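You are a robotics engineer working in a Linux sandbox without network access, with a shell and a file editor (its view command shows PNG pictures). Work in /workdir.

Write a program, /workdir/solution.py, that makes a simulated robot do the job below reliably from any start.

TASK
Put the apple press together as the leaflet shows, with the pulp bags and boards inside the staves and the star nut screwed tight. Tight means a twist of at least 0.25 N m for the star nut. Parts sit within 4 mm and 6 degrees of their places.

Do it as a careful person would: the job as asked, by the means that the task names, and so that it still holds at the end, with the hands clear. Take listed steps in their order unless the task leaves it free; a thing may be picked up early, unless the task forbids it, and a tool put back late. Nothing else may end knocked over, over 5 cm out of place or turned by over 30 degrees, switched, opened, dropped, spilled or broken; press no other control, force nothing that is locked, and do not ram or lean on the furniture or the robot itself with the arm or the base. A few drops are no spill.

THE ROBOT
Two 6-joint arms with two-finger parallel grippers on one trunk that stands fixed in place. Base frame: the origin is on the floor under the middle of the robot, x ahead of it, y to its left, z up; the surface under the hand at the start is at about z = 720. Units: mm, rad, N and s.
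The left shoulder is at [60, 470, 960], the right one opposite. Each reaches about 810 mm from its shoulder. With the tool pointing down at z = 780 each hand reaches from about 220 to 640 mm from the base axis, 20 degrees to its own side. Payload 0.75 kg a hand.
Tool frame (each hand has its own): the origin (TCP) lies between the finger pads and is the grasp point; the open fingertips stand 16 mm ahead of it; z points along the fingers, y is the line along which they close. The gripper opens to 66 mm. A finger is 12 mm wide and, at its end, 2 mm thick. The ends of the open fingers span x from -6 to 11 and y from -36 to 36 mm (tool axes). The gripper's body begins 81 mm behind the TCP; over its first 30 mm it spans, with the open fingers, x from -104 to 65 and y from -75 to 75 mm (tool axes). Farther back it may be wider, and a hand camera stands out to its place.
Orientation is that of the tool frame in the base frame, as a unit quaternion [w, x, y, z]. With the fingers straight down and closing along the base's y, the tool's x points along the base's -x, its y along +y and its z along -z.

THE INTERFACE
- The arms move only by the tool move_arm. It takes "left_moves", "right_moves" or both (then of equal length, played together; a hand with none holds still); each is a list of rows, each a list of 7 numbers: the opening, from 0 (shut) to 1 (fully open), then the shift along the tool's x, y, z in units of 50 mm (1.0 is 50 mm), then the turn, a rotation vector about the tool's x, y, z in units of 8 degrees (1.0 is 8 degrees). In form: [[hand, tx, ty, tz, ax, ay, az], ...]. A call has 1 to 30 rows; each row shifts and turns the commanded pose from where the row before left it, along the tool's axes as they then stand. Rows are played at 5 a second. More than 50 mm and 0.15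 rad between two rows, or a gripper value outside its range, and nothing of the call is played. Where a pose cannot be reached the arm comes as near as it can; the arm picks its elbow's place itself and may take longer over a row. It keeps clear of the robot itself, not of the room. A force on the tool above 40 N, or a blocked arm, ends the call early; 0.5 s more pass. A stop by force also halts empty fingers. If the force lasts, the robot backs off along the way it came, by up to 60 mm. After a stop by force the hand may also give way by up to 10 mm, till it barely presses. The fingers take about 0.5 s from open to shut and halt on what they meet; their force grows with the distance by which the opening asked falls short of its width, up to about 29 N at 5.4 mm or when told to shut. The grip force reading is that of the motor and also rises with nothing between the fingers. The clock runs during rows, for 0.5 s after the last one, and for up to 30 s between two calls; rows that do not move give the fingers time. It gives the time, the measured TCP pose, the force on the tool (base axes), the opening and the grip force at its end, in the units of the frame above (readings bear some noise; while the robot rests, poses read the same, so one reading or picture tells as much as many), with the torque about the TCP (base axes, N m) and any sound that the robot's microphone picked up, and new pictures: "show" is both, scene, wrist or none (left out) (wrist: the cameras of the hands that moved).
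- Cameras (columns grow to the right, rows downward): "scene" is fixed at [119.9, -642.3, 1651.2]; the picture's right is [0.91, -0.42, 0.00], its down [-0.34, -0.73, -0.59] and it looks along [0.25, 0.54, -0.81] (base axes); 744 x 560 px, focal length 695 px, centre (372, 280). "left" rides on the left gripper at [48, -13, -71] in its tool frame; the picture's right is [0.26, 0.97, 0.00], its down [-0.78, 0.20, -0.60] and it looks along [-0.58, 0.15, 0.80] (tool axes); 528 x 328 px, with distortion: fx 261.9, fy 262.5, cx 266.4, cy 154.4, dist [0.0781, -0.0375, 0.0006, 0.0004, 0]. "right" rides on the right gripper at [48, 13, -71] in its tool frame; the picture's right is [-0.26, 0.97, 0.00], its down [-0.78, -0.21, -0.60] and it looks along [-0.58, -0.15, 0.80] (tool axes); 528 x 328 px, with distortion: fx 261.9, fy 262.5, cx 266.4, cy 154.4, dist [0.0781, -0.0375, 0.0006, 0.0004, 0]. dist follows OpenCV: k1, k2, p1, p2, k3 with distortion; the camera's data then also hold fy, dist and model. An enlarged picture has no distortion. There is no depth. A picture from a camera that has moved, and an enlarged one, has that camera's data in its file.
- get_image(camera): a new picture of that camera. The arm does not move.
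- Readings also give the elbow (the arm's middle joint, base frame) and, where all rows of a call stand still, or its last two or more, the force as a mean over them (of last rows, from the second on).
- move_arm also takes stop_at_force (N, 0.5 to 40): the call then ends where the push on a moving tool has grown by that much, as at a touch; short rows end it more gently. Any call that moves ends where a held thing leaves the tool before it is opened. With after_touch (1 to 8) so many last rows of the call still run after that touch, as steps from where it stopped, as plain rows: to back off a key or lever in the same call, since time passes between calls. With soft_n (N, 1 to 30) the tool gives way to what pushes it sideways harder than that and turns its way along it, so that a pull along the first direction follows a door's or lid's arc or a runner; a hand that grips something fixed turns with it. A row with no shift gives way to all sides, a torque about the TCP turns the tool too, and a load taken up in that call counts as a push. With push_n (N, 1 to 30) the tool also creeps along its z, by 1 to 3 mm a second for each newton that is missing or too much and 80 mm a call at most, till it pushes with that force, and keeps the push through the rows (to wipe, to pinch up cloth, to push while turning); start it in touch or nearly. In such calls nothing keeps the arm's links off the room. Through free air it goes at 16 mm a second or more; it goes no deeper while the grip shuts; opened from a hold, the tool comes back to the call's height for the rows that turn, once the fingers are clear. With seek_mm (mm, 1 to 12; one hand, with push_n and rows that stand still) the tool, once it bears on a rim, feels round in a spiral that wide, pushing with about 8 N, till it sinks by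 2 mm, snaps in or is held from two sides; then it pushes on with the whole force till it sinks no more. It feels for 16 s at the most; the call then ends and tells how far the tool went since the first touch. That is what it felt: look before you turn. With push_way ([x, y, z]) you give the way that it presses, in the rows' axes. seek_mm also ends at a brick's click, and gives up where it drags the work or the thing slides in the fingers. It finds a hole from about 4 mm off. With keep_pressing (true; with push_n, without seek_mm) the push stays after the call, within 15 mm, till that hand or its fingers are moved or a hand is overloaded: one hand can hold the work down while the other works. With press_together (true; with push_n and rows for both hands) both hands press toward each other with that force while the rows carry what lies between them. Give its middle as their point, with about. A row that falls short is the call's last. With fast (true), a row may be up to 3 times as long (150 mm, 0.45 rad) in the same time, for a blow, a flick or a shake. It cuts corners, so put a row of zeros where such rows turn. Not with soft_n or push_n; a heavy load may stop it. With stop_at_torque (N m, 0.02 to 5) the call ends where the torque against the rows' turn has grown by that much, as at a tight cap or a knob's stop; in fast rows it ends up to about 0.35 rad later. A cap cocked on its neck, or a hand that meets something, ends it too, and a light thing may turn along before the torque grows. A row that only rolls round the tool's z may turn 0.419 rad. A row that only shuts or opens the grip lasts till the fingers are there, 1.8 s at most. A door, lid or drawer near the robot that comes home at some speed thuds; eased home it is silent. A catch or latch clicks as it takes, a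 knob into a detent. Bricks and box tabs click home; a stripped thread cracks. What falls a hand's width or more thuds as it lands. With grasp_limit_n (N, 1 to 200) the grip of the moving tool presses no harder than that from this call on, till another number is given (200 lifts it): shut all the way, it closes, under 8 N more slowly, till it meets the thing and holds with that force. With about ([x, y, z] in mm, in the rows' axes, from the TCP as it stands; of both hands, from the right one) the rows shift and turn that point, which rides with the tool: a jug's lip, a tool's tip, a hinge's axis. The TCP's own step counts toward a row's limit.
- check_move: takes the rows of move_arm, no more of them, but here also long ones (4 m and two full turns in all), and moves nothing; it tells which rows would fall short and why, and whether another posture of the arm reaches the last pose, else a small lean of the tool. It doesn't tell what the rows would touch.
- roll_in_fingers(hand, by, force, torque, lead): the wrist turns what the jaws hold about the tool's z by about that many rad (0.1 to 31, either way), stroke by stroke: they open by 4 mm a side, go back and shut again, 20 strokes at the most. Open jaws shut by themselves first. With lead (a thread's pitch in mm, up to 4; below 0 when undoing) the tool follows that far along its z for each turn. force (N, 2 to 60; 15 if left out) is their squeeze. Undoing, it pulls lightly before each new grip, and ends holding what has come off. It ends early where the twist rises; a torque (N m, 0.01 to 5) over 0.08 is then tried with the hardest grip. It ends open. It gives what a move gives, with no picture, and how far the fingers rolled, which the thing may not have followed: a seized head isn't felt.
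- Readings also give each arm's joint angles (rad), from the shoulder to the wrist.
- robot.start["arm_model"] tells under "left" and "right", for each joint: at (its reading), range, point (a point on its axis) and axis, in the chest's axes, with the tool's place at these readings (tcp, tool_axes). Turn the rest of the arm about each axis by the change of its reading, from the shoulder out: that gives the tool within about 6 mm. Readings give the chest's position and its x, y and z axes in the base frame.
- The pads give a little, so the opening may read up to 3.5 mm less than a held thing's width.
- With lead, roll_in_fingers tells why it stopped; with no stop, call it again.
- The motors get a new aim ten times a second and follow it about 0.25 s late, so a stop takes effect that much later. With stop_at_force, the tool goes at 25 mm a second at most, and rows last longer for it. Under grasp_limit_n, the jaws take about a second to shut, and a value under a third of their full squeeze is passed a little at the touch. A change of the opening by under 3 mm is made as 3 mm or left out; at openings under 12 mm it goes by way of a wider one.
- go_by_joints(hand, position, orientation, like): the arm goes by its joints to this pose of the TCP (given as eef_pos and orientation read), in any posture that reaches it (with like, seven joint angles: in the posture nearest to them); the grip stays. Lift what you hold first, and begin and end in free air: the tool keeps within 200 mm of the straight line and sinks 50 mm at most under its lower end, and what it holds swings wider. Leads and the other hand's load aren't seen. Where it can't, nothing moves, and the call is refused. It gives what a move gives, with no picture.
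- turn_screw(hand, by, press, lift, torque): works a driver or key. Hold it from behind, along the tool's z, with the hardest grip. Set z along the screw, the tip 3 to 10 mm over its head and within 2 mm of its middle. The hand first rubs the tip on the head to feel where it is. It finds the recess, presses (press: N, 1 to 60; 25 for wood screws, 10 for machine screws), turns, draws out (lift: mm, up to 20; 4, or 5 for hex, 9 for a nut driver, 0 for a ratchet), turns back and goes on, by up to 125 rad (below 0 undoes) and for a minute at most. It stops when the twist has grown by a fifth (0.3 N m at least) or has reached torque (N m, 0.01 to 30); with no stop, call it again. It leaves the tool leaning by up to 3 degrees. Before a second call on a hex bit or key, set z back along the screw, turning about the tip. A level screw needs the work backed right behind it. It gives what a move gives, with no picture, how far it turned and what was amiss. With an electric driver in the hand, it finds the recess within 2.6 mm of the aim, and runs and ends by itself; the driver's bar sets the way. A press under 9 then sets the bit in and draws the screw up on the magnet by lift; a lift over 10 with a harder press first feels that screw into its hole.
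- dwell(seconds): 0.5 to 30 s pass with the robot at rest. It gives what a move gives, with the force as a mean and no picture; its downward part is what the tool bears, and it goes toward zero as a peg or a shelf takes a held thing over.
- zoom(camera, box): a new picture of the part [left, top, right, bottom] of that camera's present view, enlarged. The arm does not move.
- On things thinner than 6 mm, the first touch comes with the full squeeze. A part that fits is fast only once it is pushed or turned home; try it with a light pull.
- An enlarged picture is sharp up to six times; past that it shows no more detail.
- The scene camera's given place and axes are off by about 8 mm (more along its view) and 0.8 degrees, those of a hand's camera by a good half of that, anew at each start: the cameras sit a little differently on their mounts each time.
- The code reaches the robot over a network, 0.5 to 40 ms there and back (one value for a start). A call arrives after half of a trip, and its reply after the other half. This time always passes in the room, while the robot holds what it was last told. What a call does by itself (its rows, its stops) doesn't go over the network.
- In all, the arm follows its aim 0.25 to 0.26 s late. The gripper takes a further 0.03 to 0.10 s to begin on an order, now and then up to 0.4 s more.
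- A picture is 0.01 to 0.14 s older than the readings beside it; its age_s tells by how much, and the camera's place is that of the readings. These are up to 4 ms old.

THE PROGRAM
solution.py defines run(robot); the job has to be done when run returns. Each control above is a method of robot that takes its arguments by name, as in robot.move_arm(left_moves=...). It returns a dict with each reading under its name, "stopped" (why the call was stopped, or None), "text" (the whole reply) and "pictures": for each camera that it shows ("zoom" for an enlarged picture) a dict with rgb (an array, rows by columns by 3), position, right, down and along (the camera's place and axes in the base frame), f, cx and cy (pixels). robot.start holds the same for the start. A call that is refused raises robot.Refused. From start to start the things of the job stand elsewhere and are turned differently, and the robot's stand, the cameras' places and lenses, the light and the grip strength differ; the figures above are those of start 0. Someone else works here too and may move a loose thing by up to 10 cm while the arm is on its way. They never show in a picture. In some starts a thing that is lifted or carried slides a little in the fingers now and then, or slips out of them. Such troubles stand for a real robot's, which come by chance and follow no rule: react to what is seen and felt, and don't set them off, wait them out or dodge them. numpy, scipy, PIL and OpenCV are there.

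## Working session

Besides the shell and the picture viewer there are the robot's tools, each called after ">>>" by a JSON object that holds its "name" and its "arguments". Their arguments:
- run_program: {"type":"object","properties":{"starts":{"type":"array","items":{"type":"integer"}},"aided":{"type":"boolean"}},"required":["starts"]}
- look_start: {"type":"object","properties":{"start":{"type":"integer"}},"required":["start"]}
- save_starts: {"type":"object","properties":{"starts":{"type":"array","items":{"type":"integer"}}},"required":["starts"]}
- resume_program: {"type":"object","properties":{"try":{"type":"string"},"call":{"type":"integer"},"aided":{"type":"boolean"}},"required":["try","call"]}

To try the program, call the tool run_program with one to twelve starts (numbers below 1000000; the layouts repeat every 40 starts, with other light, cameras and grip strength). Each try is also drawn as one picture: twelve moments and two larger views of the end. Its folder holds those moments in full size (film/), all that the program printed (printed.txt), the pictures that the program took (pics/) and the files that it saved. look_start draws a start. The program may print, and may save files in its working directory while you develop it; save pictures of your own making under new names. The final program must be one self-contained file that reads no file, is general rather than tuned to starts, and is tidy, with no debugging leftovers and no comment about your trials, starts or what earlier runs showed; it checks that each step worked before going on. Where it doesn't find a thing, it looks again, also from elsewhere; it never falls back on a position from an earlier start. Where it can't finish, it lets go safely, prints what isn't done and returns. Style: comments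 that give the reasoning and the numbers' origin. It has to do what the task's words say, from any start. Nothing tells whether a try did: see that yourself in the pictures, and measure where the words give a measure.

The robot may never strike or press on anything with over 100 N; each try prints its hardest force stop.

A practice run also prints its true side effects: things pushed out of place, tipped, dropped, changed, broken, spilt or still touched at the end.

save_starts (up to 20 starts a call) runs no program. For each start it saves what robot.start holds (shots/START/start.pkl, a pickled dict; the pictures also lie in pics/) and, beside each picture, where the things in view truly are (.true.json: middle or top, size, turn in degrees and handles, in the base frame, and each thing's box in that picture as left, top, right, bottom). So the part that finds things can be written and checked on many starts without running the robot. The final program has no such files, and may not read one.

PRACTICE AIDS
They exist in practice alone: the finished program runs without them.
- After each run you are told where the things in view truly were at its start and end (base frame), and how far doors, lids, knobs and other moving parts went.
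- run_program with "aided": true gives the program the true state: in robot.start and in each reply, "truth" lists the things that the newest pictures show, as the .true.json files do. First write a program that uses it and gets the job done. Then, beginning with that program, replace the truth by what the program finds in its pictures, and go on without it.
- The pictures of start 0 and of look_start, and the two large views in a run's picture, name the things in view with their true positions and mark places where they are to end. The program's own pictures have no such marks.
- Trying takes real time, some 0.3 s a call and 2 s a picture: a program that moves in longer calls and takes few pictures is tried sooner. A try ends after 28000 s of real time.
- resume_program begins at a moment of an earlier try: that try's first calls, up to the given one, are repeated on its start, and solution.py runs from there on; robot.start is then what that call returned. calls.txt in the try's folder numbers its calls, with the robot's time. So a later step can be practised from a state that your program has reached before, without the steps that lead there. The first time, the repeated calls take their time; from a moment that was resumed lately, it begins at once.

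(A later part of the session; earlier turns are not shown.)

```bash
cd /workdir && cat src/p70_grasps.py src/p50_arm.py
```

```text
# ------------------------------------------------------------------ grasps

PAD = np.array([3.0, 0.0, 10.0])    # the middle of the finger pads, in the tool's axes
BACK = 42.0                         # mm that the open hand comes in and draws off along its fingers


class Grasps:
    """The ways to pinch a kind of thing, and the turns after which the thing is the same as before.

    Each of `lines` is (point between the pads, closing direction, width, cost).  The hand comes from above,
    leaning about the closing direction by each of `tilts` (degrees), and either way round.  The thing is the same
    after each turn by `period` degrees and, if it is `reversible`, upside down.
    """

    def __init__(self, kind, lines, tilts, period, reversible=False):
        self.period = rad(period)
        ends = [np.eye(4)] + [shift(z=2 * kind.mesh.middle[2]) @ turn(Y, math.pi)] * reversible
        self.symmetries = np.array([turn(Z, rad(a)) @ end for end in ends for a in range(0, 360, period)])
        body, rows = Placed([(s, np.eye(4)) for s in kind.solids]), []
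        for point, closing, width, cost in lines:
            for tilt in tilts:
                ahead = rot(closing * rad(tilt)) @ -Z
                for y in (closing, -closing):
                    R = np.c_[np.cross(y, ahead), y, ahead]
                    G = pose(point - R @ PAD, R)
                    if Placed(hand_solids(G, width)[2:]).gap(body, 6) >= 6:
                        rows.append((G, width, cost))
        self.poses, self.widths, self.costs = (np.array(column) for column in zip(*rows))

    def only(self, G, width):
        """The same thing with this one grasp."""
        single = copy.copy(self)
        single.poses, single.widths, single.costs = G[None], np.array([width]), np.zeros(1)
        return single


def half_round_lines(r, flat, z, cost=0.0):
    """From flat to round face.  The spindle stands at the flat's middle, so the finger has to go in beside it."""
    lines = []
    for x in (0, 11, -11, 16, -16, 21, -21):
        top = math.sqrt(r * r - max(abs(x) - 3, 0) ** 2)
        lines.append(((x, (top + flat) / 2, z), Y, top - flat, cost + abs(x) / 20))
    return lines


def slanting_lines(r, flat, z):
    """Along a radius, askew to the flat face.  They hold less well, but the hand can lean in other directions."""
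    lines = []
    for degrees in (12, -12, 22, -22, 32, -32):
        closing, near = rot(Z * rad(degrees)) @ Y, flat / math.cos(rad(degrees)) - 5 * abs(math.tan(rad(degrees)))
        lines.append((closing * (r + near) / 2 + Z * z, closing, r - near, 1.5 + abs(degrees) / 8))
    return lines


TILTS = range(-80, 81, 8)
STAVE_TOP = STAVE_LENGTH - 8
GRASPS = {
    # The lines off the stave's middle are for one that lies: they keep the fingertips off the table.
    STAVE: Grasps(STAVE, [((0, 0, STAVE_TOP), X, 10, 0), ((0, 0, STAVE_TOP), Y, 22, 0.8),
                          ((4, 0, STAVE_TOP), Y, 22, 1.6), ((-4, 0, STAVE_TOP), Y, 22, 1.6)], TILTS, 180, True),
    BAG: Grasps(BAG, half_round_lines(50, 9, 76) + slanting_lines(50, 9, 76), TILTS, 360, True),
    BOARD: Grasps(BOARD, half_round_lines(52, 8, 10.5) + half_round_lines(52, 8, 12.5, 0.7)
                  + slanting_lines(52, 8, 10.5), TILTS, 360, True),
    BLOCK: Grasps(BLOCK, [((0, 0, 21), X, 56, 0)], TILTS, 15, True),
    WASHER: Grasps(WASHER, [((0, 0, 8.5), X, 42, 0)], TILTS, 15),
    NUT: Grasps(NUT, [((0, 0, 22), Y, 49, 0), ((0, 0, 22), X, 56, 0.6)], range(-176, 181, 8), 60),
    HOOP: Grasps(HOOP, [((66, 0, 35), X, 7, 0)], TILTS, 180)}


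def strain(q, tools):
    """What speaks against postures: a leaning hand, and joints near their ends or the arm near its full stretch."""
    tilt = np.arccos(np.clip(-tools[..., 2, 2], -1, 1))
    room = np.minimum(q - Q_LOW, Q_HIGH - q)
    cost = 0.5 * tilt ** 2 + (np.maximum(0, 1 - room / [0.2, 0.2, 0.4, 0.4, 0.3, 0.3]) ** 2).sum(-1)
    return np.where(reachable(q, 0.03) & (tilt < rad(88)), cost, np.inf)


class Berth:
    """A pose at which a thing is taken or left, and what each grasp of each arm would cost there.

    `way` are the shifts (base axes) that lead the held thing from there into free air, `room` is how far each
    open finger stands off the thing, `toll` is what speaks against the berth itself, and the hand has to be able
    to turn the thing there by the angle `stroke`, clockwise.
    """

    def __init__(self, cell, thing, T, way, room, toll=0.0, seat=None, stroke=0.0):
        self.cell, self.thing, self.T, self.room, self.toll, self.seat = cell, thing, T, room, toll, seat
        self.way, self.grasps, self.known, self.stroke = [pose(w) for w in way], GRASPS[thing.kind], {}, stroke
        self.landmark = cell.pan.T

    def survey(self, arm, grasps):
        """Postures and their strain for every symmetry and grasp, heedless of obstacles, and each grasp's least."""
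        if (arm, grasps) not in self.known:
            tools = (self.T @ grasps.symmetries)[:, None] @ grasps.poses
            turned = [self.T @ turn(Z, -a) @ inv(self.T) @ tools for a in np.arange(self.stroke, 0.01, -rad(20))]
            tools = np.array([w @ tools for w in self.way[::-1]] + [tools @ shift(z=-BACK), tools] + turned[::-1]
                             + [t @ shift(z=-BACK) for t in turned[:1]])
            q = arm.joints_for(tools)
            steady = np.abs(np.diff(q, axis=0)).max((0, 3)) < 1.0
            cost = strain(q, tools)
            cost = np.where(steady, (cost[len(self.way) + 1] + cost.max(0)) / 2, np.inf)
            self.known[arm, grasps] = q, cost, cost.min(0)
        return self.known[arm, grasps]

    @cached_property
    def obstacles(self):
        return self.cell.obstacles(None, but=[self.thing])

    def least(self, arm, grasps):
        """For each grasp, what it costs at the very least, as far as that has been worked out."""
        return self.survey(arm, grasps)[2]

    def cost(self, arm, grasps, k):
        """What grasp k costs with the obstacles in mind, and the symmetry to use."""
        if (arm, grasps, k) not in self.known:
            q, strains, least = self.survey(arm, grasps)
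            width, best = grasps.widths[k], (np.inf, 0)
            for s in np.argsort(strains[:, k]):
                if strains[s, k] >= best[0]:
                    break
                fingers, rest = 6.0, 8.0        # clearances that are enough; much less is only a last resort
                for n, posture in list(enumerate(q[:, s, k]))[::-1]:
                    solids = arm.solids(posture, min(width + 2 * self.room * (n >= len(self.way)), FULL_OPENING))
                    fingers = Placed(solids[:2]).gap(self.obstacles, fingers)
                    rest = Placed(solids[2:]).gap(self.obstacles, rest) if fingers > 0 else 0
                    if rest < 5:
                        break
                else:
                    cramped = 1.5 * (1 - fingers / 6) ** 2 + 3 * max(0, 1 - fingers) + (8 - rest)
                    best = min(best, (strains[s, k] + cramped, s))
            self.known[arm, grasps, k], least[k] = best, best[0]
        return self.known[arm, grasps, k]


class Held:
    """Stands in for a berth where the thing is in a hand already, or where any grasp will do."""

    def __init__(self, thing, grasps):
        self.thing, self.grasps, self.T, self.toll = thing, grasps, thing.T, 0.0

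    def least(self, arm, grasps):
        return np.full(len(grasps.poses), 0 if self.thing.holder in (arm, None) else np.inf)

    def cost(self, arm, grasps, k):
        return 0.0, 0


class Transfer:
    """The cheapest way, if it costs less than `bound`, for an arm to bring a thing from a source to a target."""

    def __init__(self, arms, pairs, bound=np.inf):
        self.cost = np.inf
        options = []
        for source, target in pairs:
            for arm in arms:
                tolls = source.grasps.costs + source.toll + target.toll
                least = tolls + source.least(arm, source.grasps) + target.least(arm, source.grasps)
                options += [(least[k], tolls[k], k, arm, source, target) for k in np.flatnonzero(least < bound)]
        for least, toll, k, arm, source, target in sorted(options, key=lambda o: o[0]):
            if least >= self.cost:
                break
            grasps = source.grasps
            there, end = target.cost(arm, grasps, k)
            here, start = source.cost(arm, grasps, k) if there < np.inf else (0, 0)
            if here + there + toll < min(self.cost, bound):
                self.cost, self.width = here + there + toll, grasps.widths[k]
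                self.arm, self.source, self.target = arm, source, target
                self.symmetry, self.grasp = grasps.symmetries[start], grasps.poses[k]
                self.goal = target.T @ grasps.symmetries[end]

    def chosen(self):
        """Turn the thing's axes so that `grasp` is the tool's pose in them, and `goal` theirs at the end."""
        self.source.thing.relabel(self.symmetry)
        return self

    def __bool__(self):
        return bool(self.cost < np.inf)


# -------------------------------------------------------------------- arms

COUNT = 2 * math.pi / 4096      # the joints' readings come in these steps
# How far the links may truly stand from the readings: for good (rad), by their weight (rad per N m),
# changing as the arm moves (rad), and all together (mm).  These make up the "some millimetres and
# 2 to 6 degrees" of the robot's description.
OFFSET_DOUBT = np.radians([1.2, 1.0, 1.0, 3.0, 2.2, 3.0])
SAG_DOUBT = np.radians([0, 0.03, 0.04, 0.35, 0.25, 0])
PLAY_DOUBT = np.array([0.7, 0.8, 0.9, 1.5, 1.5, 1.5]) * 1e-3
BASE_DOUBT = np.array([3.5, 3.5, 3.0])
# How far a joint stops short of its command (rad), measured by moving each way in free air: friction,
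# the friction that comes with the load (per N m), and the give under the load (per N m).
FRICTION = np.array([2.0, 4.0, 8.0, 4.0, 4.0, 2.0]) * 1e-3
LOAD_FRICTION = np.array([0, 1.25, 0, 0, 0, 0]) * 1e-3
DROOP = np.array([0, 2.5, 1.8, 9.0, 9.0, 0]) * 1e-3
ROW_MM, ROW_RAD = 50.0, rad(8)      # the units of a row


class Interrupted(Exception):
    """A move of this arm was ended early by the robot."""

    def __init__(self, arm, why):
        super().__init__(why)
        self.arm = arm


def read_joints(reply, name):
    return np.round(np.delete(reply[name + "_joint angles"], 2) / COUNT) * COUNT


def eased(length):
    """Fractions of a way of `length` full rows, one for each row, starting and ending slowly."""
    n = 1
    while True:
        k = np.arange(n)
        steps = np.minimum(1, np.minimum((k + 1) / 2.5, (n - k) / 3.5))
        if steps.sum() >= length:
            return np.cumsum(steps) / steps.sum()
        n += 1


class Arm:
    """One arm: where it truly is, and how to bring it to a true pose in spite of its soft joints."""

    def __init__(self, robot, belief, name, both):
        self.robot, self.belief, self.name, self.both = robot, belief, name, both
        self.sign = 1 if name == "right" else -1
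        self.errors = np.zeros(27)          # offset, sag, play and rounding of each joint; shift of the whole arm
        self.doubt = np.r_[OFFSET_DOUBT, SAG_DOUBT, PLAY_DOUBT, [0.3 * COUNT] * 6, BASE_DOUBT]
        self.block = belief.join(self, self.doubt)
        self.reading = self.aim = self.goal = read_joints(robot.start, name)
        self.command = forward(self.sign, self.aim)
        self.width, self.opening = robot.start[name + "_width"], FULL_OPENING
        self.reply, self.cached = robot.start, None
        self.load, self.gripped = None, 0.0     # what it holds, and the opening read on taking that
        self.way = np.zeros(6)              # -1 to 1: which way each joint last went
        self.trim = np.zeros((2, 6))        # what the lag was lately seen to be beyond the above, each way
        self.camera = Camera(belief, name, robot.start["pictures"][name], self)

    # Where it is.

    def correct(self, d):
        self.errors = self.errors + d
        self.cached = None

    def bend(self, q):
        """True joint angles less their readings, near the posture q."""
        offset, sag, play = self.errors[:18].reshape(3, 6)
        return offset + sag * weight_torques(self.sign, q) + play

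    def frames_at(self, q):
        return [shift(*self.errors[24:]) @ F for F in link_frames(self.sign, q)]

    def tool_at(self, q):
        return shift(*self.errors[24:]) @ forward(self.sign, q)

    def joints_for(self, T):
        return inverse(self.sign, shift(*-self.errors[24:]) @ T)

    def state(self):
        if self.cached is None:
            q = self.reading + self.bend(self.reading) + self.errors[18:24]
            self.cached = q, self.tool_at(q)
        return self.cached

    @property
    def q(self):
        return self.state()[0]

    @property
    def tool(self):
        return self.state()[1]

    T = tool        # as the carrier of a thing

    def twist(self):
        """How the tool's motion about the base origin depends on the errors."""
        J = joint_twists(self.sign, self.q)
        A = np.zeros((6, len(self.belief.P)))
        A[:, self.block] = np.hstack([J, J * weight_torques(self.sign, self.reading), J, J, np.eye(6, 3)])
        return A

    def arrive(self, reading):
        """Take new joint readings; what was learnt of play and rounding fades with the way gone."""
        travel = np.abs(reading - self.reading)
        keep = np.r_[np.ones(12), np.exp(-(travel + 0.1 * travel.sum()) / 0.5), [travel.sum() < 1e-9] * 6, 1, 1, 1]
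        self.belief.fade(self.block, keep, self.doubt)
        self.errors = self.errors * keep
        self.reading, self.cached = reading, None

    def solids(self, q=None, opening=None):
        return arm_solids(self.frames_at(self.q if q is None else q), self.width if opening is None else opening)

    def with_load(self, q):
        """The solids of the arm in the posture q, and of what it holds."""
        return self.solids(q) + (self.load.solids(self.tool_at(q) @ self.load.local) if self.load else [])

    # How it is moved.

    def lag(self, q, way):
        load = weight_torques(self.sign, q)
        usual = way * (FRICTION + LOAD_FRICTION * np.abs(load)) - DROOP * load
        return usual + self.trim[0] * (1 - way) / 2 + self.trim[1] * (1 + way) / 2

    def take(self, reply):
        """Both arms are read from each reply, as one that is left at rest creeps by some millimetres."""
        self.reply = reply
        for arm in self.both:
            arm.width = reply[arm.name + "_width"]
            arm.arrive(read_joints(reply, arm.name))

    def anchor(self):
        """Rows count from the commanded pose, which no reading tells; go_by_joints sets it outright."""
        self.way = np.zeros(6)
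        self.trim -= self.trim.mean(0)      # what both ways share is the command's drift, which ends here
        self.aim = self.reading + self.lag(self.reading, self.way)
        T = self.command = forward(self.sign, self.aim)
        x, y, z, w = Rotation.from_matrix(T[:3, :3]).as_quat().tolist()
        self.take(self.robot.go_by_joints(hand=self.name, position=T[:3, 3].tolist(), orientation=[w, x, y, z],
                                          like=np.insert(self.aim, 2, 0).tolist()))
        self.goal = self.reading

    def rows_to(self, aim):
        """Rows that take the command to these joint angles.  They count to three decimals only."""
        mm, deg = apart(self.command, forward(self.sign, aim))
        if mm > 48 or deg > 8.3:
            return self.rows_to((self.aim + aim) / 2) + self.rows_to(aim)
        step = inv(self.command) @ forward(self.sign, aim)
        row = np.round(np.r_[step[:3, 3] / ROW_MM, rotvec(step) / ROW_RAD], 3)
        self.aim, self.command = aim, moved(self.command, row * np.repeat([ROW_MM, ROW_RAD], 3))
        return [[self.opening / FULL_OPENING] + row.tolist()]

    def rows_through(self, path):
        """Rows for true joint angles, one set a row; each command leads by the joint's expected lag."""
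        rows = []
        for q in path:
            goal = q - self.bend(q)
            self.way = np.clip(self.way + (goal - self.goal) / 1e-3, -1, 1)
            self.goal = goal
            rows += self.rows_to(goal + self.lag(goal, self.way))
        return rows

    def send(self, rows, **options):
        for k in range(0, len(rows), 30):
            self.take(self.robot.move_arm(**{self.name + "_moves": rows[k:k + 30]}, **options))
            if self.reply["stopped"]:
                why = self.reply["stopped"]
                self.anchor()
                raise Interrupted(self, why)

    def follow(self, path, gain=0.5, **options):
        """Go through true joint angles.  That share (`gain`) of the lag left over is allowed for from then on."""
        gone = np.ptp([self.goal + self.bend(self.goal)] + list(path), axis=0) > 4e-3
        self.send(self.rows_through(path), **options)
        miss = np.clip(self.goal - self.reading, -0.012, 0.012) * gone
        for side, way in zip(self.trim, (-1, 1)):
            side += gain * miss * np.where(self.way * way > 0, 1, 0.3)

    def leg(self, q0, q1, speed=1.0):
        """Joint angles, a row apart, straight from q0 to q1."""
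        frames = forward(self.sign, np.linspace(q0, q1, 7))
        steps = np.array([apart(a, b) for a, b in zip(frames, frames[1:])]).max(0) * 6
        length = max(steps[0] / 44, steps[1] / 7.8, np.abs(q1 - q0).max() / 0.16)
        return list(q0 + eased(length / speed)[:, None] * (q1 - q0))

    def through(self, postures):
        return [q for a, b in zip(postures, postures[1:]) for q in self.leg(a, b, 0.8 if self.load else 1.0)]

    def line(self, A, B, speed=1.0):
        """Joint angles, a row apart, that take the tool straight from pose A to pose B."""
        mm, deg = apart(A, B)
        d = difference(B, A)
        return list(self.joints_for(np.array([nudged(A, d * s) for s in eased(max(mm / 44, deg / 7.8) / speed)])))

    def glide(self, *poses, speed=0.5, **options):
        """Take the tool straight through these poses."""
        poses = [self.tool_at(self.goal + self.bend(self.goal))] + list(poses)
        self.follow([q for A, B in zip(poses, poses[1:]) for q in self.line(A, B, speed)], **options)

    def home_in(self, T, onward):
        """Come to pose T once more, every joint from the side that leads on to the pose `onward`.

        A joint that turns back stands still for a while and then slips, so all first draw back together.
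        """
        q = self.joints_for(T)
        ahead = self.joints_for(onward) - q
        back = np.where(ahead < 0, 1, -1) * np.maximum(np.abs(ahead) * 8 / apart(T, onward)[0], 5e-3)
        self.follow([q + share * back for share in (1, 1, 0.55, 0.2, 0, 0)])

    def nudge(self, *shifts, **options):
        """Shift the command by each of these from where it is now (base axes).  In touch, its lead is a push."""
        T = forward(self.sign, self.aim)
        self.send([row for s in shifts for row in self.rows_to(inverse(self.sign, pose(s) @ T))], **options)
        self.goal = self.reading

    @property
    def lead(self):
        """How far (mm) the command lies below the one that would hold the tool where it is in free air."""
        free = self.reading + self.lag(self.reading, self.way)
        return forward(self.sign, free)[2, 3] - forward(self.sign, self.aim)[2, 3]

    def set_opening(self, mm):
        self.opening = min(mm, FULL_OPENING)
        self.send(self.rows_to(self.aim))

    def pinch(self, width):
        """Shut the fingers.  Returns whether they hold something that wide (they give, so it reads a little less)."""
        self.opening = 0
        self.send(self.rows_to(self.aim) * 3)
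        return -5 < self.width - width < 3

    @property
    def torque(self):
        """N m about the vertical against a clockwise turn of the tool, with the joints' friction."""
        return self.reply[self.name + "_wrist_torque"][2]

    @property
    def dropped(self):
        return self.load is not None and self.width < self.gripped - 5
```

```bash
cd /workdir && cat src/p60_cell.py src/p30_shapes.py
```

```text
# ------------------------------------------------------------ the work cell

class Stuck(Exception):
    """A step could not be done; the text says which."""


TABLE_TOP = Solid(box(-400, 1400, -1200, 1200, TABLE - 100, TABLE))
STAND = Solid(box(-400, 163, -620, 620, 0, 835))            # what the arms are bolted to
# Till the things are found, all the room that they and the leaflet could fill is kept out of.
UNEXPLORED = [Solid(box(200, 1400, -800, 800, TABLE, TABLE + SPINDLE_TOP + 15)),
              Solid(box(580, 1400, -500, 500, TABLE, TABLE + 330))]
# Loose things may be moved unseen, and there is clutter.  None of it is higher than this.
HEADROOM = TABLE + 110
HOME = np.array([0.0, -0.65, 2.1, 0.0, 1.45, 0.0])           # drawn in over the stand, out of the other arm's way


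def reachable(q, margin=0.0):
    return ((q > Q_LOW + margin) & (q < Q_HIGH - margin)).all(-1)


def effort(q0, q1):
    """About the seconds that a move between two postures takes."""
    return (np.abs(q1 - q0) * [2.5, 2.5, 2.0, 1.3, 1.3, 1.3]).max(-1)


class Cell:
    """The robot and what it believes to be around it: looking, and moving without touching anything."""

    def __init__(self, robot):
        self.robot, self.belief, self.arms = robot, Belief(), []
        self.arms += [Arm(robot, self.belief, name, self.arms) for name in ("left", "right")]
        self.scene = Camera(self.belief, "scene", robot.start["pictures"]["scene"])
        self.cameras = [self.scene] + [arm.camera for arm in self.arms]
        self.things, self.unexplored = [], UNEXPLORED
        self.random = np.random.default_rng(0)

    def other(self, arm):
        return self.arms[arm is self.arms[0]]

    def add(self, kind, T, doubt):
        self.things.append(Thing(self.belief, kind, T, doubt))
        return self.things[-1]

    def all_of(self, kind):
        return [t for t in self.things if t.kind is kind]

    # Moving.

    def obstacles(self, arm, but=()):
        """All that this arm and its load must not touch; with no arm, all that is not the robot's or in its hands."""
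        pairs = [(s, np.eye(4)) for s in [TABLE_TOP, STAND] + self.unexplored]
        pairs += [s for thing in self.things if thing not in but and thing.holder is None for s in thing.solids()]
        return Placed(pairs + (self.other(arm).with_load(self.other(arm).q) if arm else []))

    def route(self, arm, q0, q1, margin=18.0):
        """Postures that lead from q0 to q1 by straight, free legs: the quickest of some detours, or None."""
        obstacles = self.obstacles(arm)
        ends = [Placed(arm.with_load(q)) for q in (q0, q1)]
        gaps = [end.gap(obstacles, margin) for end in ends]

        def free(a, b):
            n = int(effort(a, b) / 0.07) + 1
            for k in sorted(range(1, n + 1), key=lambda k: -(k & -k)):       # coarse to fine
                q = a + (b - a) * k / n
                solids = Placed(arm.with_load(q))
                # Where an end lies low, or closer to something than the margin, the way may too, near that end.
                height = min(end.low[:, 2].min() - 8 + 0.7 * np.linalg.norm((solids.low - end.low)[0, :2])
                             for end in ends)
                need = min([margin] + [g - 1.5 + 25 * effort(q, end) for g, end in zip(gaps, (q0, q1))])
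                if solids.low[:, 2].min() < min(height, HEADROOM) or solids.gap(obstacles, margin) < need:
                    return False
            return True

        def exits(q):
            """The hand raised, or drawn back along its fingers."""
            T = arm.tool_at(q)
            out = arm.joints_for(np.array([S for h in (50, 110) for S in (shift(z=h) @ T, T @ shift(z=-h))]))
            return [e for e in out if reachable(e) and effort(e, q) < 1.5] + [q + h * lift for h in (0.1, 0.25, 0.5)]

        lift = np.array([0, -1, 0, 0, 0, 0])
        pairs = [(a, b) for a in exits(q0) for b in exits(q1)]
        ways = [[]] + [[(q0 + q1) / 2 + h * lift] for h in (0.1, 0.2, 0.35, 0.5)] + [[a, b] for a, b in pairs]
        for k in range(300):
            a, b = pairs[k % len(pairs)]
            size = self.random.uniform(0.3, 1.3) * np.array([0.3, 0.25, 0.3, 0.4, 0.4, 0.4])
            via = a + (b - a) * self.random.uniform() + size * (self.random.normal(size=6) + 0.8 * lift)
            ways.append([[via], [via, b], [a, via], [a, via, b]][k % 4])
        ways = [[q0] + way + [q1] for way in ways if all(reachable(q) for q in way)]
        for way in sorted(ways, key=lambda w: sum(effort(a, b) + 0.5 for a, b in zip(w, w[1:]))):
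            if all(free(a, b) for a, b in zip(way, way[1:])):
                return way
        return None

    def go(self, arm, q):
        """Go to a posture; the other arm draws back first if it is in the way."""
        way, other = self.route(arm, arm.q, q), self.other(arm)
        if way is None and other.load is None and effort(other.q, HOME) > 0.2:
            other.follow(other.through(self.route(other, other.q, HOME) or []))
            way = self.route(arm, arm.q, q)
        way = way or self.route(arm, arm.q, q, 8.0)
        if way is None:
            raise Stuck(f"the {arm.name} arm finds no free way")
        arm.follow(arm.through(way))

    # Looking.

    def robot_solids(self):
        solids = self.arms[0].solids() + self.arms[1].solids() + [(STAND, np.eye(4))]
        return solids + [(LIMBS[0], a.frames_at(a.q)[0]) for a in self.arms]

    def bodies(self, but=()):
        return [(t.kind.mesh, t.T) for t in self.things if t not in but and t.kind is not MAT]

    def picture(self, camera, points=None, border=12.0):
        """A new picture, enlarged (six times at most) to these points and `border` mm round them."""
        low, high = np.zeros(2), camera.size.astype(float)
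        if points is not None:
            seen = apply(inv(camera.T), points)
            seen = seen[seen[:, 2] > 20]
            if len(seen):
                uv = seen[:, :2] / seen[:, 2:] * camera.f + camera.centre
                pad = border * camera.f / np.median(seen[:, 2])
                low, high = np.clip(uv.min(0) - pad, 0, high), np.clip(uv.max(0) + pad, 0, high)
        size = camera.size * np.clip(((high - low) / camera.size).max(), 1 / 6, 1)
        corner = np.clip((low + high - size) / 2, 0, camera.size - size)
        reply = self.robot.zoom(camera=camera.name, box=np.round(np.r_[corner, corner + size]).astype(int).tolist())
        return Picture(camera, reply["pictures"]["zoom"], self.robot_solids())

    def fit(self, thing, pictures):
        return Fit(thing, pictures, self.bodies(but=[thing]))

    def in_sight(self, T, camera, points, bodies):
        """The share of the points that this camera would see from pose T."""
        view = inv(T)
        seen = apply(view, points)
        uv = seen[:, :2] / np.maximum(seen[:, 2:], 1) * camera.f + camera.centre
        inside = (seen[:, 2] > 40) & ((uv > 12) & (uv < camera.size - 12)).all(1)
        return np.mean(inside & ~hidden(seen, [(body, view @ at) for body, at in bodies]))

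    def viewpoint(self, arm, points, distance, elevation=(35, 88), cost=None, share=0.8, but=(), avoid=None,
                  screens=None):
        """A free posture whose camera sees the points from within these distances (mm) and elevations (deg)."""
        n, camera = 1500, arm.camera
        azimuth, up = self.random.uniform(-math.pi, math.pi, n), np.radians(self.random.uniform(*elevation, n))
        along = -np.c_[np.cos(up) * np.cos(azimuth), np.cos(up) * np.sin(azimuth), np.sin(up)]
        right = np.cross(along, self.random.normal(size=(n, 3)))
        right /= np.linalg.norm(right, axis=1, keepdims=True)
        T = np.tile(np.eye(4), (n, 1, 1))
        T[:, :3, :3] = np.stack([right, np.cross(along, right), along], 2)
        T[:, :3, 3] = np.mean(points, 0) - along * self.random.uniform(*distance, (n, 1))
        # The fingers stand in the picture's lower part, so the points are put above its middle.
        T = T @ turn(X, rad(-6 if arm.width > 50 else -21))
        q = arm.joints_for(T @ inv(camera.mount))
        T, q = T[reachable(q, 0.1)], q[reachable(q, 0.1)]
        costs = effort(arm.q, q) + (cost(T, q) if cost else 0)
        obstacles = self.obstacles(arm)
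        bodies = self.bodies(but) + (screens or self.other(arm).solids()) + [(STAND, np.eye(4))]
        for k in np.argsort(costs)[:150]:
            solids = Placed(arm.with_load(q[k]))
            if (solids.low[:, 2].min() > HEADROOM and solids.gap(obstacles, 25) >= 25
                    and (avoid is None or solids.gap(avoid, 45) >= 45)
                    and self.in_sight(T[k], camera, points, bodies + solids.pairs[:2]) >= share):
                return q[k]
        return None


# ------------------------------------------------------------------ shapes
# Sizes are those of the parts themselves, measured in calibrated close-up pictures.  A part's origin
# is the middle of its underside as it stands in the finished press (the pan's: on the table).

TABLE = 720.0           # table top, from the robot's description
BOARD_TOP = 729.0       # the parts are laid out on and beside two 9 mm work boards
FLOOR = 30.0            # the pan's floor, over the table
POCKET_RADIUS = 61.0    # twelve pockets, every 30 degrees from the rib
POCKET_TOP = 48.5
SPINDLE_TOP = 180.0
STAVE_LENGTH = 120.0
PITCH = 2.0             # of the spindle's thread


class Kind:
    """A sort of thing: its look (mesh, colour), the convex solids that it fills, and the ways it can lie.

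    Each of `rests` is (turn about x, turn about z before that, turn after which it looks the same), in degrees.
    The mesh is true to about `vague` mm, which no number of edges in a picture can make up for.
    """

    def __init__(self, name, colour, rests, faces, solids=None, vague=0.3, **look):
        self.name, self.colour, self.vague = name, colour, vague
        self.mesh = Mesh(*faces, **look)
        self.solids = [Solid(s) for s in (faces if solids is None else solids)]
        self.rests = [(self.resting(turn(X, rad(over)) @ turn(Z, rad(round_z))), rad(period))
                      for over, round_z, period in rests]

    def resting(self, T):
        """The pose T, shifted so that the thing stands on the origin."""
        x, y, _ = apply(T, self.mesh.middle)
        return shift(-x, -y, -apply(T, self.mesh.corners)[:, 2].min()) @ T


def half_round(r, flat, n):
    a = np.linspace(math.asin(flat / r), math.pi - math.asin(flat / r), n)
    return r * np.c_[np.cos(a), np.sin(a)]


def bored_disc(r, height):
    return lathe([(r, 0), (r, height), (8.7, height), (6.7, height - 2), (6.7, 0)], 32, closed=True)


def fence(inner, outer, z0, z1):
    return loft([ring(outer, z0), ring(outer, z1), ring(inner, z1), ring(inner, z0)], closed=True)


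def pan_kind():
    """Its rib lies along x and its spout points along -y; what is drawn of it looks the same every 30 degrees."""
    pocket = fence(rectangle(10.5, 22.5), rectangle(17.5, 29.6), FLOOR, POCKET_TOP)
    faces = [lathe([(87, 24), (91.2, 45.8), (90.7, 45.8), (84.5, FLOOR)], 48),
             lathe([(6, FLOOR), (6, SPINDLE_TOP - 1), (5, SPINDLE_TOP)], 16)]
    faces += [apply(turn(Z, rad(30 * k)) @ shift(POCKET_RADIUS), pocket) for k in range(12)]
    solids = [lathe([(94, 0), (94, POCKET_TOP)], 16), lathe([(6.2, FLOOR), (6.2, SPINDLE_TOP)], 12),
              box(-8, 8, -116, -90, 0, 40)]
    return Kind("pan", "red", [(0, 0, 30)], faces, solids, vague=0.15)


LUGS = [box(x - 3.5, x + 3.5, -12.5, 12.5, 20, 45) for x in (66, -66)]


def hoop_kind():
    """A skirt that goes round the staves, a rim that lies on them, and two lugs on its x axis."""
    band = lathe([(72.5, 0), (72.5, 20), (55, 20), (55, 17), (69, 17), (69, 0)], 48, closed=True)
    sectors = [apply(turn(Z, rad(30 * k)), prism([[73, -19.5], [73, 19.5], [54, 14.5], [54, -14.5]], 0, 20))
               for k in range(12)]
    return Kind("hoop", "red", [(0, 0, 180)], [band] + LUGS, sectors + LUGS, vague=0.4)


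def nut_kind():
    a = np.arange(36) * rad(10)
    star = ((24.5 + 3.7 * np.cos(6 * a)) * np.array([np.cos(a), np.sin(a)])).T
    hub = lathe([(14, 0), (14, 14)], 16)
    return Kind("nut", "black", [(0, 0, 60), (180, 0, 60), (90, 0, 360), (53, 0, 360)],
                [prism(star, 14, 28), hub], [prism(star[::6], 14, 28), hub], vague=0.6, spacing=2.0, relief=0.15)


PAN, HOOP, NUT = pan_kind(), hoop_kind(), nut_kind()
STAVE = Kind("stave", "oak", [(90, 90, 180), (90, 0, 180)], [box(-5, 5, -11, 11, 0, STAVE_LENGTH)],
             vague=0.2, spacing=2.5, rounding=1.5)
BAG = Kind("bag", "cream", [(0, 0, 360), (90, 0, 180), (90, 180, 180), (90, 162, 360)],
           [prism(half_round(50, 9, 21), 0, 85)], [prism(half_round(50, 9, 11), 0, 85)], vague=0.6, rounding=4.0)
BOARD = Kind("board", "oak", [(0, 0, 360)], [prism(half_round(52, 8, 21), 0, 16)],
             [prism(half_round(52, 8, 11), 0, 16)], rounding=1.2)
BLOCK = Kind("block", "walnut", [(0, 0, 1), (90, 0, 180)], [bored_disc(28, 28.5)], [prism(circle(28, 16), 0, 28.5)])
WASHER = Kind("washer", "grey", [(0, 0, 1)], [bored_disc(21, 12)], [prism(circle(21, 16), 0, 12)])

# The staves wait in two rows of six sockets.
SOCKETS = [shift(x, y) for x in (-31, 31) for y in range(-110, 111, 44)]
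RACK = Kind("rack", "oak", [(0, 0, 180)], [apply(T, STAVE.mesh.quads) for T in SOCKETS], spacing=5.0, rounding=1.5)
TRAY = Kind("rack's board", "beech", [], [apply(T, fence(rectangle(13, 26), rectangle(19, 32), 0, 10)) for T in SOCKETS],
            [box(-60, 250, -135, 135, TABLE - BOARD_TOP, 0), box(-41, -21, -127, 127, 0, 11),
             box(21, 41, -127, 127, 0, 11)], spacing=6.0)
MAT = Kind("work board", "beech", [(0, 0, 90)], [prism(rectangle(270, 270), 0, BOARD_TOP - TABLE)], spacing=6.0)
# An A3 card that leans back by 30 degrees on a foot.
LEAFLET = Kind("leaflet", "white", [(0, 0, 360)],
               [loft([ring(oblong(x - 2, x + 2, -211, 211), z) for x, z in ((0, 0), (147, 257))])],
               [loft([ring(oblong(-4, 195, -214, 214), 0), ring(oblong(143, 153, -214, 214), 260)])], spacing=10.0)


def finger(side):
    sections = [(-75, -21, 21, 6, 27), (-43, -27, 27, 5, 27), (16, -2, 8, 0, 1.5)]     # z, x from, to, y from, to
    return Solid(loft([ring(oblong(x0, x1, *sorted((side * y0, side * y1))), z) for z, x0, x1, y0, y1 in sections]))


FULL_OPENING = 66.0
FINGERS = [finger(1), finger(-1)]
# In the tool's axes: the fingers' rail, the gripper's body, and the housings on either side of it.
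PALM = [Solid(b) for b in (box(-20, 20, -75, 75, -100, -73), box(-40, 30, -38, 38, -175, -90),
                           box(-118, -30, -24, 24, -140, -92))]
CAMERA_HOUSING = Solid(box(20, 63, -27, 27, -100, -72))
# In the axes of the links: turret, upper arm, the two halves of the forearm, wrist.
LIMBS = [Solid(b) for b in (box(-50, 50, -62, 62, -127, 35), box(-30, 75, -52, 52, 0, 325),
                            box(-30, 30, -50, 50, -20, 200), box(-30, 30, -38, 38, 0, 115),
                            box(-25, 25, -36, 36, -20, 50))]


def hand_solids(T, opening):
    fingers = [(f, T @ shift(y=side * opening / 2)) for f, side in zip(FINGERS, (1, -1))]
    return fingers + [(s, T) for s in PALM + [CAMERA_HOUSING]]


def arm_solids(frames, opening):
    return hand_solids(frames[-1], opening) + list(zip(LIMBS[1:], frames[1:]))
```

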